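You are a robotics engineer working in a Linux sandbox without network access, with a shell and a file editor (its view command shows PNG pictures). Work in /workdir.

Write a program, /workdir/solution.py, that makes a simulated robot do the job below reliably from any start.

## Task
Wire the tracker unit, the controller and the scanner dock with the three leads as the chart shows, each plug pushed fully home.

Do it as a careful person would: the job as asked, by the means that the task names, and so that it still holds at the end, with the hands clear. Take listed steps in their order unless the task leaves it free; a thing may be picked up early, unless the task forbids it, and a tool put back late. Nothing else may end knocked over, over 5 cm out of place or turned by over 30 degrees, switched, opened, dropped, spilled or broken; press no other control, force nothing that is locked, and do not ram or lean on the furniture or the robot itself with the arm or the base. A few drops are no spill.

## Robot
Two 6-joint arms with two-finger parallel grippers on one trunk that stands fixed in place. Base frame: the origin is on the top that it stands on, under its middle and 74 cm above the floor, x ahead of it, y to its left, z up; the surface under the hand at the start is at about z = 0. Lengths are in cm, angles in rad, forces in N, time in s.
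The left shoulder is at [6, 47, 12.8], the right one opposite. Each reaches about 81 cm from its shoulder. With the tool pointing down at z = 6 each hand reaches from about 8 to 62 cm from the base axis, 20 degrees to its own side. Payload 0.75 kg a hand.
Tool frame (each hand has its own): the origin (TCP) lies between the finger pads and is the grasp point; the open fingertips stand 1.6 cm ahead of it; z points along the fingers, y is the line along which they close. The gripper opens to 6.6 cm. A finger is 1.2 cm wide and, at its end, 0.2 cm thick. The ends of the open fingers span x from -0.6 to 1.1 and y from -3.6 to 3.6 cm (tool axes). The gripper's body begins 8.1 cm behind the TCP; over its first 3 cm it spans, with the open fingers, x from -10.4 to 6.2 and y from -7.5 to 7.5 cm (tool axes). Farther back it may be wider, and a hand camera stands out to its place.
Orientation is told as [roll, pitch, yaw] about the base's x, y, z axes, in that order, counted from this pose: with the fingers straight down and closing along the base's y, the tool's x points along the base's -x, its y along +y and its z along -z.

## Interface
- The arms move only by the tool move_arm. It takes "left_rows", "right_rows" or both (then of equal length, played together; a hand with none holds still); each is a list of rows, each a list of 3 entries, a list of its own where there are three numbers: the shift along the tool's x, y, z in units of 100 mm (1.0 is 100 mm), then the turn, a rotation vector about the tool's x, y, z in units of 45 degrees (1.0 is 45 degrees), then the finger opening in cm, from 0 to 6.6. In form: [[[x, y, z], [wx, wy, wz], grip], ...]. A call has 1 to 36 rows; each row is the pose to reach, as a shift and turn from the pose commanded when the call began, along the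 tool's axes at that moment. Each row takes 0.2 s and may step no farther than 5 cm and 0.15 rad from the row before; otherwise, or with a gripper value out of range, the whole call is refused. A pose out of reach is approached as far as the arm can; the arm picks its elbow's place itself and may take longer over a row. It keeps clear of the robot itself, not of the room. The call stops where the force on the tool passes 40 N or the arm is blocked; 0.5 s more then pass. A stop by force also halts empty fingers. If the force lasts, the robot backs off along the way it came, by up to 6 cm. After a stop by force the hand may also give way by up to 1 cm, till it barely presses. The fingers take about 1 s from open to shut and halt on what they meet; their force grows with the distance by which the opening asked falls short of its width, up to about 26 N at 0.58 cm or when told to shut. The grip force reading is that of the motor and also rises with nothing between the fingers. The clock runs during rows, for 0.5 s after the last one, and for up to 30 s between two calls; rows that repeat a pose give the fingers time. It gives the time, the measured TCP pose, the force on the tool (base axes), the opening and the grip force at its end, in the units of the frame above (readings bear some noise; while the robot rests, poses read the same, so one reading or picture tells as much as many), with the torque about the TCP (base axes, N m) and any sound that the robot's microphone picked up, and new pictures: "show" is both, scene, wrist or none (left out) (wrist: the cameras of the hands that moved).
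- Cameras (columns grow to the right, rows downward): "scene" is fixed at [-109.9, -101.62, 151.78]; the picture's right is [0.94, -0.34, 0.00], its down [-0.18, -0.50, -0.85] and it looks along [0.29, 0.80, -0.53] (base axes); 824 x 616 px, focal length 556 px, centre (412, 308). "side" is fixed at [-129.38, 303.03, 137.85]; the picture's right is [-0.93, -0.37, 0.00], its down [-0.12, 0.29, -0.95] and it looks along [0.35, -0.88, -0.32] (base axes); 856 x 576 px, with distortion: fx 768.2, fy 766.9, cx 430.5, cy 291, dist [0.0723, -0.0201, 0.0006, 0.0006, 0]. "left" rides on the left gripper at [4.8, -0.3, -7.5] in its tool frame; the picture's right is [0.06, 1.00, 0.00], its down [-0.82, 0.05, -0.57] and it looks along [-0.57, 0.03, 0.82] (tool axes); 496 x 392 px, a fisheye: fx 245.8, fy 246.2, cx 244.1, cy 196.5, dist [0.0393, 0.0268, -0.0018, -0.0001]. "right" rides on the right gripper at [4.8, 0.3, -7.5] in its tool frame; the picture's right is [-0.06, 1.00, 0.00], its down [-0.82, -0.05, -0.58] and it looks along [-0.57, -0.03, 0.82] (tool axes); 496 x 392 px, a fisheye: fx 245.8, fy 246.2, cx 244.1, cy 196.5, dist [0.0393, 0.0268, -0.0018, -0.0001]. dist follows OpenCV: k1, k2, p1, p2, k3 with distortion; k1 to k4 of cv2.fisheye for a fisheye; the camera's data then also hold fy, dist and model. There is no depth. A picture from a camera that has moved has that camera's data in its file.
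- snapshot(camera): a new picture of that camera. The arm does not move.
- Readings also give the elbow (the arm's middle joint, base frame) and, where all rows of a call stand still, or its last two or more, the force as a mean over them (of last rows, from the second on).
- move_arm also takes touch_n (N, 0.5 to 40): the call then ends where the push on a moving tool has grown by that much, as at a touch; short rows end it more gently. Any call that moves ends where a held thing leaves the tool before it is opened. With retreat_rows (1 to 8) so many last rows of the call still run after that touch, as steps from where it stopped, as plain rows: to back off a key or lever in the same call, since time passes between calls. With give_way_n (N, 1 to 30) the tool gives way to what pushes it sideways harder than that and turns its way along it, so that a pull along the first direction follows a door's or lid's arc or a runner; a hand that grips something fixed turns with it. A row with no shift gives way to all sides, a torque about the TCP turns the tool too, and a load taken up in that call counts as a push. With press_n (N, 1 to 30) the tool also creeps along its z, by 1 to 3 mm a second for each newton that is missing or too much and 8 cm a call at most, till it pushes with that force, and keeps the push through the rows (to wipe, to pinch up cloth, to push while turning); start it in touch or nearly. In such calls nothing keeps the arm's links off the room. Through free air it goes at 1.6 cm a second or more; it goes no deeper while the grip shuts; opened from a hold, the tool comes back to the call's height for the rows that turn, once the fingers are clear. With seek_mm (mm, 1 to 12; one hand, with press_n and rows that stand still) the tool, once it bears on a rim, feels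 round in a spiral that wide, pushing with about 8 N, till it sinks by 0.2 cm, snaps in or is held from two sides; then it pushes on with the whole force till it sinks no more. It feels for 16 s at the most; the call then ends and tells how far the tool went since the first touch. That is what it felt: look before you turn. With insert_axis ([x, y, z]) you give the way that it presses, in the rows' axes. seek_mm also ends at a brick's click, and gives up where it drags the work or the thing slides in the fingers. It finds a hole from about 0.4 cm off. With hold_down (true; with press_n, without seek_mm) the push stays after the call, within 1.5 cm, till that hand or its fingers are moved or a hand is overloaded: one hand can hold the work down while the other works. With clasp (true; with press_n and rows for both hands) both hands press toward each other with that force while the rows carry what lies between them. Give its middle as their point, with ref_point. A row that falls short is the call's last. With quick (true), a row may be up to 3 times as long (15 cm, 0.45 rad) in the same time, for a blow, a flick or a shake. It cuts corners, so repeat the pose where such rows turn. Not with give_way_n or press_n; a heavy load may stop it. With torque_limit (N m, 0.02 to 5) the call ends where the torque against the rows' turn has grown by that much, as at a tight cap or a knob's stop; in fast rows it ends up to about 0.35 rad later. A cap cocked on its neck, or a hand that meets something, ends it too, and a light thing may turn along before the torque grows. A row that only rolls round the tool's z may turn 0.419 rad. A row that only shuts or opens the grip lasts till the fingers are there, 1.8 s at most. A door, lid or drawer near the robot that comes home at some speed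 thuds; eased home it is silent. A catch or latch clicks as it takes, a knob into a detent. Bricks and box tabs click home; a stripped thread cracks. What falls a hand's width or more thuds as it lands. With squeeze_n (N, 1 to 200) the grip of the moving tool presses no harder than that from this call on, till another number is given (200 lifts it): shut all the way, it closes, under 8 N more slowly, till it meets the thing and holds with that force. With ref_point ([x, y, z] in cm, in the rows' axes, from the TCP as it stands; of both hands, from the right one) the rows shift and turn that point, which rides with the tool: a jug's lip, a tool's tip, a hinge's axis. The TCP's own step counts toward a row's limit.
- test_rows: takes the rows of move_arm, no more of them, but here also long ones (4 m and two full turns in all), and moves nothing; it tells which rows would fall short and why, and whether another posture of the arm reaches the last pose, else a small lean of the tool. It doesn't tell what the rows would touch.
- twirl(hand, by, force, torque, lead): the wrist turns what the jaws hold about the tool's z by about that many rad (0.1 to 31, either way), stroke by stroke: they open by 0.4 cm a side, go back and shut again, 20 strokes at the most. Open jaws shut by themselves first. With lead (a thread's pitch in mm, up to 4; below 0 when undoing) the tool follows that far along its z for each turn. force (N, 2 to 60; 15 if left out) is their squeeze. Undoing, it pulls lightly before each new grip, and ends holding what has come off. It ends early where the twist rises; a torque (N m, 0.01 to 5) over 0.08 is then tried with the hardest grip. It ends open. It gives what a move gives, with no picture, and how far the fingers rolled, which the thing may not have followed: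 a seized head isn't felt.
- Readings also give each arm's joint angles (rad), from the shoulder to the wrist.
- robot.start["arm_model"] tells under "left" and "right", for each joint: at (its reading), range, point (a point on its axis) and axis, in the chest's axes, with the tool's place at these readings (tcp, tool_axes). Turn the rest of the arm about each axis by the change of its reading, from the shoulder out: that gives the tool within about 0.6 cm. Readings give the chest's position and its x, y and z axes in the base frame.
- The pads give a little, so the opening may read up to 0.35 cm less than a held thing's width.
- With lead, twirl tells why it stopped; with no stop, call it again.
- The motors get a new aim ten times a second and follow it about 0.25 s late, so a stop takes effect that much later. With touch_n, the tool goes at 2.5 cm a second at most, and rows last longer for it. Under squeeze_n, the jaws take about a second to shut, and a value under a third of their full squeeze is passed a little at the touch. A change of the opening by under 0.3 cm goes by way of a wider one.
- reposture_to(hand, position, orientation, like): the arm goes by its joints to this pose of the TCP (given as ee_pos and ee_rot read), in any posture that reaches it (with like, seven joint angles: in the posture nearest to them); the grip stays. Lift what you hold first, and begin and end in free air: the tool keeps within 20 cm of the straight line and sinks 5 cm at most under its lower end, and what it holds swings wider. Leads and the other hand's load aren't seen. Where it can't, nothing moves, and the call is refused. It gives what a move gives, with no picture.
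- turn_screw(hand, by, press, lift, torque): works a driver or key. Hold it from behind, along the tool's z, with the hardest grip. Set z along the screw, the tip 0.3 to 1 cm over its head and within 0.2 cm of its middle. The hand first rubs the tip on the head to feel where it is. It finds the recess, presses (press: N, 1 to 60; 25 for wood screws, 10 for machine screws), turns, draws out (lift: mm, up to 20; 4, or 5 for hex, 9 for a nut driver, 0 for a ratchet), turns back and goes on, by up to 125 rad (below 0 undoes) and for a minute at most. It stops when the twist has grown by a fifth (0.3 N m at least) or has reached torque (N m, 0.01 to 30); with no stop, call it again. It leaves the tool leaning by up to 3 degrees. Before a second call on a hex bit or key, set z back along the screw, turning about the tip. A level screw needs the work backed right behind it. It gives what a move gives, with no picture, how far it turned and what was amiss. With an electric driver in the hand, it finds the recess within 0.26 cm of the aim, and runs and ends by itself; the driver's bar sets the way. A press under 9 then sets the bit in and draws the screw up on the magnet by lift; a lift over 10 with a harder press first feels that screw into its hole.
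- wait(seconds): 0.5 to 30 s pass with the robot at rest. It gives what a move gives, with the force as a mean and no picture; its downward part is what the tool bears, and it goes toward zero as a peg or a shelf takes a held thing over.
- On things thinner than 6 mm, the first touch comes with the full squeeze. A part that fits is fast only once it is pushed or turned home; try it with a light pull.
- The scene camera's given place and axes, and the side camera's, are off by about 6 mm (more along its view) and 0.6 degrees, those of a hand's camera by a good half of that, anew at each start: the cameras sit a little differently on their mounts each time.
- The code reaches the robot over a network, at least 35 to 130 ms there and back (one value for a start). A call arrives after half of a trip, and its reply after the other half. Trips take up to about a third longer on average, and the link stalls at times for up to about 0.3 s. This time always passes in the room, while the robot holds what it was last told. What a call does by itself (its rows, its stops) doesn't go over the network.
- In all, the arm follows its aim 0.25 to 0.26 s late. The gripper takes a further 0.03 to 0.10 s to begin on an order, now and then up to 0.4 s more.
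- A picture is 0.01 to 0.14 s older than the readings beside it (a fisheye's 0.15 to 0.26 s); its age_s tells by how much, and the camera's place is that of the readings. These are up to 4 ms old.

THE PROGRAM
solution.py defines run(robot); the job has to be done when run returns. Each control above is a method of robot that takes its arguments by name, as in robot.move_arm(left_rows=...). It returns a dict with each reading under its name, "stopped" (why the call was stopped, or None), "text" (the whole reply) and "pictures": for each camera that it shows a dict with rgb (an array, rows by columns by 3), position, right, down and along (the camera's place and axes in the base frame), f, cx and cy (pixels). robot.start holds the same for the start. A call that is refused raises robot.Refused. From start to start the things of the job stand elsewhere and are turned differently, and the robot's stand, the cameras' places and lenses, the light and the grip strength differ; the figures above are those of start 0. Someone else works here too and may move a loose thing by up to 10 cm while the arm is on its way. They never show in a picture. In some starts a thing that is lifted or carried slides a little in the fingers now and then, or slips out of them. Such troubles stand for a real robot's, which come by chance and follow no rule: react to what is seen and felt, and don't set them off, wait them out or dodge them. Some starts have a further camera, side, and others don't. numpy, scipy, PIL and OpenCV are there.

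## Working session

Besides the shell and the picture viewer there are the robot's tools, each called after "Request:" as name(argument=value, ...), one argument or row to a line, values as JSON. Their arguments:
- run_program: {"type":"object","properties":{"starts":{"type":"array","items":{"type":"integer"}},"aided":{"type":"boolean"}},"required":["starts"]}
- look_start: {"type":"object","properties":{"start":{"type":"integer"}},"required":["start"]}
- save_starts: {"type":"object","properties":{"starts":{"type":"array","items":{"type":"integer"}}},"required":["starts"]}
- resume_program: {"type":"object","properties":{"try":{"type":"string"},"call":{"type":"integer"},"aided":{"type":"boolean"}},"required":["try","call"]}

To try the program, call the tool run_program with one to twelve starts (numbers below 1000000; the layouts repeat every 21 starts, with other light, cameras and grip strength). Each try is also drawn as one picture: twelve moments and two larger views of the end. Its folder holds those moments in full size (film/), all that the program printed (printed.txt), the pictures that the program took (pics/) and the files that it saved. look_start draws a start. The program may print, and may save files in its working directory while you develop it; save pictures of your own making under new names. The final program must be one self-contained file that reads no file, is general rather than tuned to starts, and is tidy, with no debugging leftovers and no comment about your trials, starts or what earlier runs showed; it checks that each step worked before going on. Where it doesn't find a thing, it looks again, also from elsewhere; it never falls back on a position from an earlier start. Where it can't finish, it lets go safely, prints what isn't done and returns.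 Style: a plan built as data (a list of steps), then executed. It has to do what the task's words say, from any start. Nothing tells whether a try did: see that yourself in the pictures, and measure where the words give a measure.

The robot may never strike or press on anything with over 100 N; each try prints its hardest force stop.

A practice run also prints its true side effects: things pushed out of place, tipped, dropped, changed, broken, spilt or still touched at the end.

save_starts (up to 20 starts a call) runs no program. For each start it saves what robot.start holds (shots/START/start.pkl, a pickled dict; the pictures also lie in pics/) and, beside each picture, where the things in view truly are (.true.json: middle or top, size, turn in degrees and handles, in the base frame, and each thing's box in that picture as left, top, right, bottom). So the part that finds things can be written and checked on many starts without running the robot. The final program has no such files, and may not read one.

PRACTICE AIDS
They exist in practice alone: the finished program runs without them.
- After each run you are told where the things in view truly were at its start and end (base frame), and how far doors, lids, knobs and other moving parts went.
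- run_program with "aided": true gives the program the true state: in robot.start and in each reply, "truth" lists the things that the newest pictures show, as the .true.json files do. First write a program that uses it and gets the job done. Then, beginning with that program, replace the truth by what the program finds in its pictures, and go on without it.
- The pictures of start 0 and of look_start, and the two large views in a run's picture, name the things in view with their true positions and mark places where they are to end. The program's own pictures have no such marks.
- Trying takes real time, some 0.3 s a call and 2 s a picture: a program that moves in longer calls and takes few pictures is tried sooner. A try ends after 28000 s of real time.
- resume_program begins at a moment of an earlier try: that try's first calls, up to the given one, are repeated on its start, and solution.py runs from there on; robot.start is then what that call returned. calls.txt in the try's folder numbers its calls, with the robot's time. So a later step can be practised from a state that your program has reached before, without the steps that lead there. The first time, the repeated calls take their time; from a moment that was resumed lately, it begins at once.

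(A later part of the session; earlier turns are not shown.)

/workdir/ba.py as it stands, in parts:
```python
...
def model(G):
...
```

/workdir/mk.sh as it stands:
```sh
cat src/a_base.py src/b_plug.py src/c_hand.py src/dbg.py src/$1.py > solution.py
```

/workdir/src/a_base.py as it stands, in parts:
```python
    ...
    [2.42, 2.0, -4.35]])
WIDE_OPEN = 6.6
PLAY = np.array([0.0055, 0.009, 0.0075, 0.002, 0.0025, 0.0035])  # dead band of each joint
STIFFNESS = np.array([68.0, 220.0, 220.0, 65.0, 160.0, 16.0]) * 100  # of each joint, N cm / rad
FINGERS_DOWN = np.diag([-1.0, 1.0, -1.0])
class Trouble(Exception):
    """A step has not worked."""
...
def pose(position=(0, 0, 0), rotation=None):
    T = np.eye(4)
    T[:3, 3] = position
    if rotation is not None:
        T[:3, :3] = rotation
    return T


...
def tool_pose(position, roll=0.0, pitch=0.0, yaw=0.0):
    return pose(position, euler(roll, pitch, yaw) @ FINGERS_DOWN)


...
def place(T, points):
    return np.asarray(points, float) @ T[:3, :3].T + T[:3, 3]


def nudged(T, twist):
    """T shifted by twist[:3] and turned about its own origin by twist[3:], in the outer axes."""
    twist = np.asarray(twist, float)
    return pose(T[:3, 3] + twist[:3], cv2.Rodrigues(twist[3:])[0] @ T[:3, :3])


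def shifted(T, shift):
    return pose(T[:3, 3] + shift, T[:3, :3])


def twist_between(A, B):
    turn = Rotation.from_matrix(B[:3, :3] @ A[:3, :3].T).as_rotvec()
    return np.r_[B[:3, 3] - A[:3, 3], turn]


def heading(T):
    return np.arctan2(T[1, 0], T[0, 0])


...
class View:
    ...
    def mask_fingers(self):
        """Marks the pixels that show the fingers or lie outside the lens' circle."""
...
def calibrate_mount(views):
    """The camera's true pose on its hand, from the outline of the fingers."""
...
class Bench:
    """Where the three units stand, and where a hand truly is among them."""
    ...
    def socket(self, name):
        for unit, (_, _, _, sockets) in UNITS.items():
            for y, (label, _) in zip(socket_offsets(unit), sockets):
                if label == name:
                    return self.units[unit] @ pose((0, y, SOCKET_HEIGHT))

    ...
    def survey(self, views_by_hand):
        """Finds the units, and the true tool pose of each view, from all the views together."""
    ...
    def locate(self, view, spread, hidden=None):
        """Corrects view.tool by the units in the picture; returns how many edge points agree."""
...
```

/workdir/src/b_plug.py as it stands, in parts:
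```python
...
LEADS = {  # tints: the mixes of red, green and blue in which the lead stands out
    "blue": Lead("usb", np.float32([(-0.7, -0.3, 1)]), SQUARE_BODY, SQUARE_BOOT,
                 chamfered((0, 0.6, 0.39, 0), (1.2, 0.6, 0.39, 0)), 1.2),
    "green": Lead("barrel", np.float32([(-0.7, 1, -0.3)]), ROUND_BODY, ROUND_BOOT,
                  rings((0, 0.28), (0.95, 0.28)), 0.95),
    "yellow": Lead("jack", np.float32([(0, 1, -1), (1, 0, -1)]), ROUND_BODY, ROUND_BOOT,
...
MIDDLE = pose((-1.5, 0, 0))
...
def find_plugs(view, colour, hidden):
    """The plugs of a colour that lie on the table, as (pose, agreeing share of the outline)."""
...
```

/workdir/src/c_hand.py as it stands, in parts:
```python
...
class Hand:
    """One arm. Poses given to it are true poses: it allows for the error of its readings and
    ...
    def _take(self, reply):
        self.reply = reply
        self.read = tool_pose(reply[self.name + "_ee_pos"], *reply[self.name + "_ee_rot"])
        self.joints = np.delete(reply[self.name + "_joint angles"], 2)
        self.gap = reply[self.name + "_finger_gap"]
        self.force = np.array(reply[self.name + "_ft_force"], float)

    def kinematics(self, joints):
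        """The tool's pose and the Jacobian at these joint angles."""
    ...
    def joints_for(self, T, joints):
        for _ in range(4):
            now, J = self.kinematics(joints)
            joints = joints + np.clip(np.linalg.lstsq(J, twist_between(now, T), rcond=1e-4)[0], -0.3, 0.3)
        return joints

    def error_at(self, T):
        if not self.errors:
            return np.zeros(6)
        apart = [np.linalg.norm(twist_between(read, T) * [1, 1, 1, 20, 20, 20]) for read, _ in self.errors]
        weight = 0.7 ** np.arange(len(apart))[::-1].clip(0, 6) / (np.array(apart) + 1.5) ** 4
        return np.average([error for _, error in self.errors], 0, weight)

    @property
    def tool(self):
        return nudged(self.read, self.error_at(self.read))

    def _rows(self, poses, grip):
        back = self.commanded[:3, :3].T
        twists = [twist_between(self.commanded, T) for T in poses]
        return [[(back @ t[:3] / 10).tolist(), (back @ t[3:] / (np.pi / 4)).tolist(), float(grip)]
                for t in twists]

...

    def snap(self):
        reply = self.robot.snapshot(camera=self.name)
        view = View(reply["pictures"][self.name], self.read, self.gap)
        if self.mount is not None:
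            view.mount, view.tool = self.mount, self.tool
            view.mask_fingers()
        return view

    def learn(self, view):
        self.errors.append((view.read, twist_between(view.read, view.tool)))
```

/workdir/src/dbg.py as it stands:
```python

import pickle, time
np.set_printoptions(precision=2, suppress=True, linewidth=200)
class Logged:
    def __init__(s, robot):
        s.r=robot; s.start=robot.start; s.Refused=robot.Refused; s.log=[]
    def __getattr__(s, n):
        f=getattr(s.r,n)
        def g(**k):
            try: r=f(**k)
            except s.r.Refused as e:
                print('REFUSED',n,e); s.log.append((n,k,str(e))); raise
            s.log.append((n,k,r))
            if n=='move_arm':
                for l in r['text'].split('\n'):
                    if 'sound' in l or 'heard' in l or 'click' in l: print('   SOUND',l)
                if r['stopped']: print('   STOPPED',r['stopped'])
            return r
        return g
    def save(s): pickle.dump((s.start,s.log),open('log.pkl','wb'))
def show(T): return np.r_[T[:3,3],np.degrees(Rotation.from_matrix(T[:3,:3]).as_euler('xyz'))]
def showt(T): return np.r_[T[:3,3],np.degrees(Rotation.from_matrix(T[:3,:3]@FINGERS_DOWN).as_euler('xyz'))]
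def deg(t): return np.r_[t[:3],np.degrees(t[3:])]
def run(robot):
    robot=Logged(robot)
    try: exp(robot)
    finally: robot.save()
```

View /tmp/a.png

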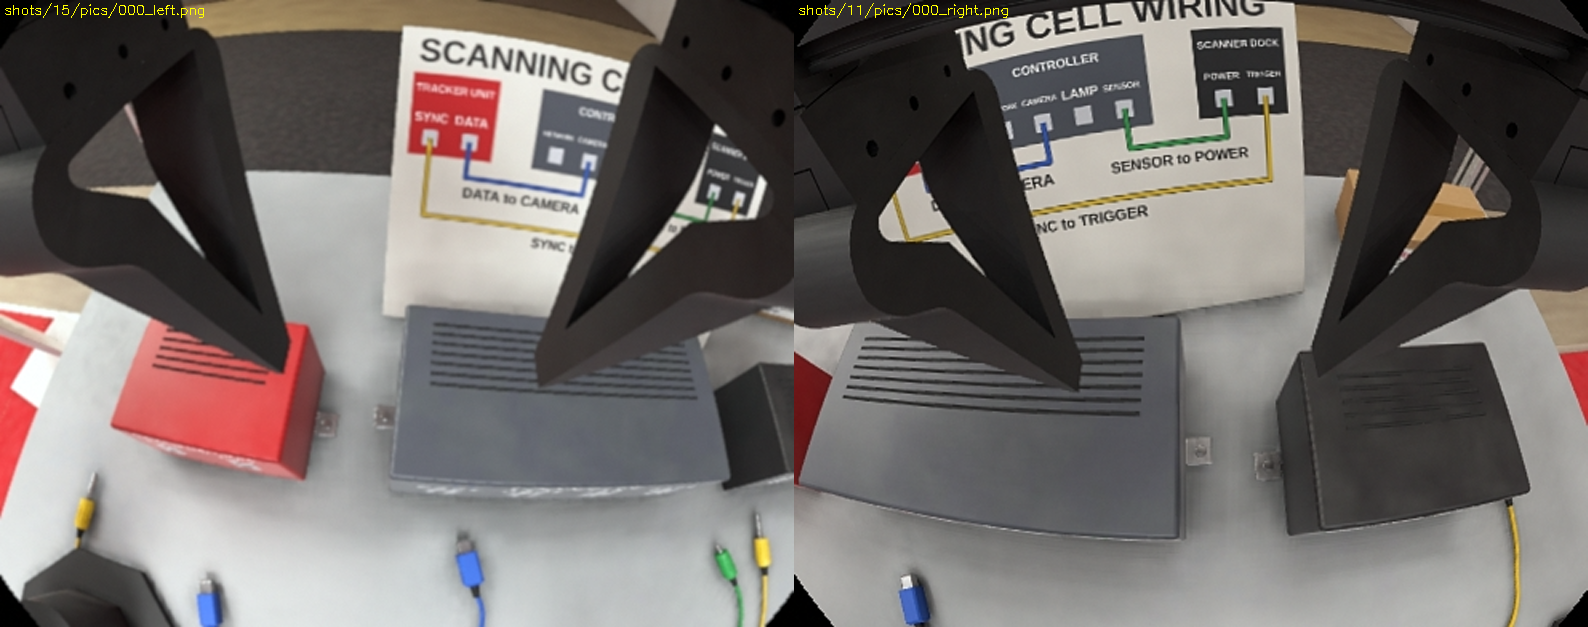

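```bash
cd /workdir; python3 - <<'E'
s=open('src/c_hand.py').read()
a=s.index('    def _rows(self'); b=s.index('    def snap(self)')
s=s[:a]+'''    def _rows(self, poses):
        back = self.commanded[:3, :3].T
        twists = [twist_between(self.commanded, T) for T in poses]
        return {self.name + "_rows": [
            [(back @ t[:3] / 10).tolist(), (back @ t[3:] / (np.pi / 4)).tolist(), float(self.grip)]
            for t in twists]}

    def play(self, poses):
        """Runs commanded poses, one to a row. Tells whether all of them were within reach."""
        rows = [T for a, b in zip([self.commanded] + poses, poses) for T in line(a, b, 4.0, 0.13)]
        self.heard, reached = "", True
        while rows:
            part, rows = rows[:36], rows[36:]
            reply = self.robot.move_arm(**self._rows(part))
            self._take(reply)
            self.commanded = part[-1]
            self.heard += str(reply.get("heard", ""))
            reached &= "out of reach" not in reply["text"]
            if "the commanded pose is now the measured one" in reply["text"]:
                self.commanded, self.sag = self.read, np.zeros(6)
            if reply["stopped"]:
                raise Trouble(reply["stopped"])
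        return reached

    def as_read(self, T):
        return nudged(T, -self.error_at(T))

    def reaches(self, poses):
        """Whether the arm could go through these true poses."""
        keep = np.unique(np.linspace(0, len(poses) - 1, 36).round().astype(int))
        try:
            reply = self.robot.test_rows(**self._rows([self.as_read(poses[k]) for k in keep]))
        except self.robot.Refused:
            return False
        return "fall short" not in reply["text"]

    def lead(self):
        """How far each joint's command lies ahead of the joint."""
        J = self.kinematics(self.joints)[1]
        return np.linalg.lstsq(J, twist_between(self.read, self.commanded), rcond=1e-4)[0]

    def move(self, *goals, grip=None, speed=3.0):
        """Goes along straight lines through the goals, speed cm to a row."""
        self.grip = self.grip if grip is None else grip
        goals = [self.read] + [self.as_read(goal) for goal in goals]
        start, joints, commands = self.joints, self.joints, []
        lean = np.clip((self.lead() - self.sag) / PLAY, -1, 1)
        for T in (T for a, b in zip(goals, goals[1:]) for T in line(a, b, speed, 0.11)):
            before, joints = joints, self.joints_for(T, joints)
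            step = joints - before
            lean = np.where(np.abs(step) > 0.0008, np.sign(step), lean)
            commands.append(nudged(T, self.kinematics(joints)[1] @ (self.sag + lean * PLAY)))
        if self.play(commands + commands[-1:] * 2):
            lead = self.lead()
            moved = (np.abs(self.joints - start) > 0.003) & (np.abs(step) > 0.0008)
            sag = np.where(moved, lead - lean * PLAY, np.clip(self.sag, lead - PLAY, lead + PLAY))
            self.sag = np.clip(sag, -0.04, 0.04)
        elif apart(self.read, goals[-1]) > 1.5:
            raise Trouble(f"the {self.name} hand does not reach that far")

    def settle(self, goal, tolerance=0.1, **options):
        """Moves to the goal and corrects until the readings agree with it."""
        for _ in range(3):
            self.move(goal, **options)
            if np.linalg.norm(self.tool[:3, 3] - goal[:3, 3]) < tolerance:
                break

    def swing(self, start, goal):
        """Poses from start to goal that keep away from the arm's base and unwind the wrist."""
        shoulder = np.array(self.model["point"][0][:2])
        places, angles = np.array([start[:3, 3], goal[:3, 3]]), np.array([lean_of(start), lean_of(goal)])
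        radii = np.minimum(np.linalg.norm(places[:, :2] - shoulder, axis=1), 30)
        count = int(max(np.linalg.norm(places[1] - places[0]) / 2.5, np.ptp(angles, axis=0).max() / 0.1)) + 1
        poses = []
        for share in np.arange(1, count + 1) / count:
            position, least, lean = ((1 - share) * ends[0] + share * ends[1] for ends in (places, radii, angles))
            out = position[:2] - shoulder
            position[:2] = shoulder + out * max(1, min(least, 22) / np.linalg.norm(out))
            poses.append(tool_pose(position, *lean))
        return poses

    def way_over(self, start, goal, height=SAFE_HEIGHT):
        """Poses up from start, across at a height and down to the goal."""
        a, b = (shifted(T, (0, 0, max(0, height - T[2, 3]))) for T in (start, goal))
        return line(start, a, 2.5) + self.swing(a, b) + line(b, goal, 2.5)

    def travel(self, goal, grip=WIDE_OPEN):
        self.move(*self.way_over(self.tool, goal), grip=grip)

    def bear(self, goal, force, point):
        """Commands what it takes to push with this force at this point while standing at the goal.
        A fading shake of the joints takes their friction out."""
        T = nudged(goal, -self.error_at(self.read))
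        J = self.kinematics(self.joints)[1]
        lead = self.sag + J.T @ np.r_[force, np.cross(point - goal[:3, 3], force)] / STIFFNESS
        shake = [nudged(T, J @ (lead + k * PLAY)) for k in (1.5, -1.3, 1.1, -0.9, 0.7, 0) for _ in range(2)]
        self.play(line(self.commanded, shake[-1], 0.7) + shake + shake[-1:])

    def set_grip(self, grip):
        self.grip = grip
        self.play([self.commanded] * 3)

'''+s[b:]
s=s.replace('''        apart = [np.linalg.norm(twist_between(read, T) * [1, 1, 1, 20, 20, 20]) for read, _ in self.errors]
        weight = 0.7 ** np.arange(len(apart))[::-1].clip(0, 6) / (np.array(apart) + 1.5) ** 4
        return np.average([error for _, error in self.errors], 0, weight)
''','''        reads, errors = (np.array(column) for column in zip(*self.errors))
        weight = 0.7 ** np.arange(len(reads))[::-1].clip(0, 6) / (apart(reads, T) + 1.5) ** 4
        return np.average(errors, 0, weight)
''')
open('src/c_hand.py','w').write(s)
s=open('src/a_base.py').read()
s=s.replace('''def heading(T):''','''def apart(A, B):
    """One measure for how far poses differ in place and in turn."""
    return np.sqrt(np.sum(((A - B) * [14, 14, 14, 1]) ** 2, (-2, -1)))


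def line(A, B, step, turn=0.1):
    """Evenly spaced poses after A up to B."""
    twist = twist_between(A, B)
    count = int(max(np.linalg.norm(twist[:3]) / step, np.linalg.norm(twist[3:]) / turn)) + 1
    return [nudged(A, twist * k / count) for k in range(1, count + 1)]


def lean_of(T):
    """Roll, pitch and yaw of a tool's pose."""
    return Rotation.from_matrix(T[:3, :3] @ FINGERS_DOWN).as_euler("xyz")


def heading(T):''')
s=s.replace("WIDE_OPEN = 6.6\n","WIDE_OPEN = 6.6\nSAFE_HEIGHT = 14.0\n")
open('src/a_base.py','w').write(s)
E
cat > src/exp6.py <<'E'
SP=np.array([.3]*3+[.015]*3)
def exp(robot):
    bench=Bench(); H={n:Hand(robot,n,bench) for n in ('left','right')}
    H['right'].travel(tool_pose((22,-35,25)))
    G=[]; TV=[]
    for h in H.values():
        vs=[]
        for y in (36,20,4):
            h.travel(tool_pose((20,y*h.side,16),0,-0.5)); vs.append(h.snap())
        for y in (12,40):
            h.travel(tool_pose((22,y*h.side,17),0,0.35)); TV.append((h,h.snap()))
        h.travel(tool_pose((22,35*h.side,25)))
        h.mount=calibrate_mount(vs); print(show(h.mount))
        for v in vs: v.mount=h.mount; v.mask_fingers()
        G.append(vs)
    bench.survey(G)
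    for u,T in bench.units.items(): print('UNIT',u,show(T))
    for h,vs in zip(H.values(),G):
        for v in vs: h.learn(v); print('err',deg(h.errors[-1][1]))
    for h,v in TV:
        v.mount=h.mount; v.mask_fingers(); v.tool=nudged(v.read,h.error_at(v.read)); n=bench.locate(v,2*SP)
        print('table view',n,deg(twist_between(v.read,v.tool)))
        for c in LEADS:
            for T,q in find_plugs(v,c,v.hidden): print('   ',c,show(T@MIDDLE),q)
    K=tool_pose((0,0,0),0,-0.3); K=shifted(K,np.array([-1.7,0,0.0])-place(K,(0.3,0,0.95)))
    for hn,sock,L in (('left','SYNC',3),('left','DATA',1.2),('left','CAMERA',1.2),('right','SENSOR',1),('right','POWER',1),('right','TRIGGER',3)):
        h=H[hn]; S=bench.socket(sock)
        g=S@K; rows=h.way_over(h.tool,g)[::3]+[g]
        out=[d for d in (0,1.5,3) if h.reaches(rows+[S@pose((-L-d,0,0))@K])]
        print('REACH',sock,S[:2,3],out)
E
sh mk.sh exp6
```

```text
(no output)
```

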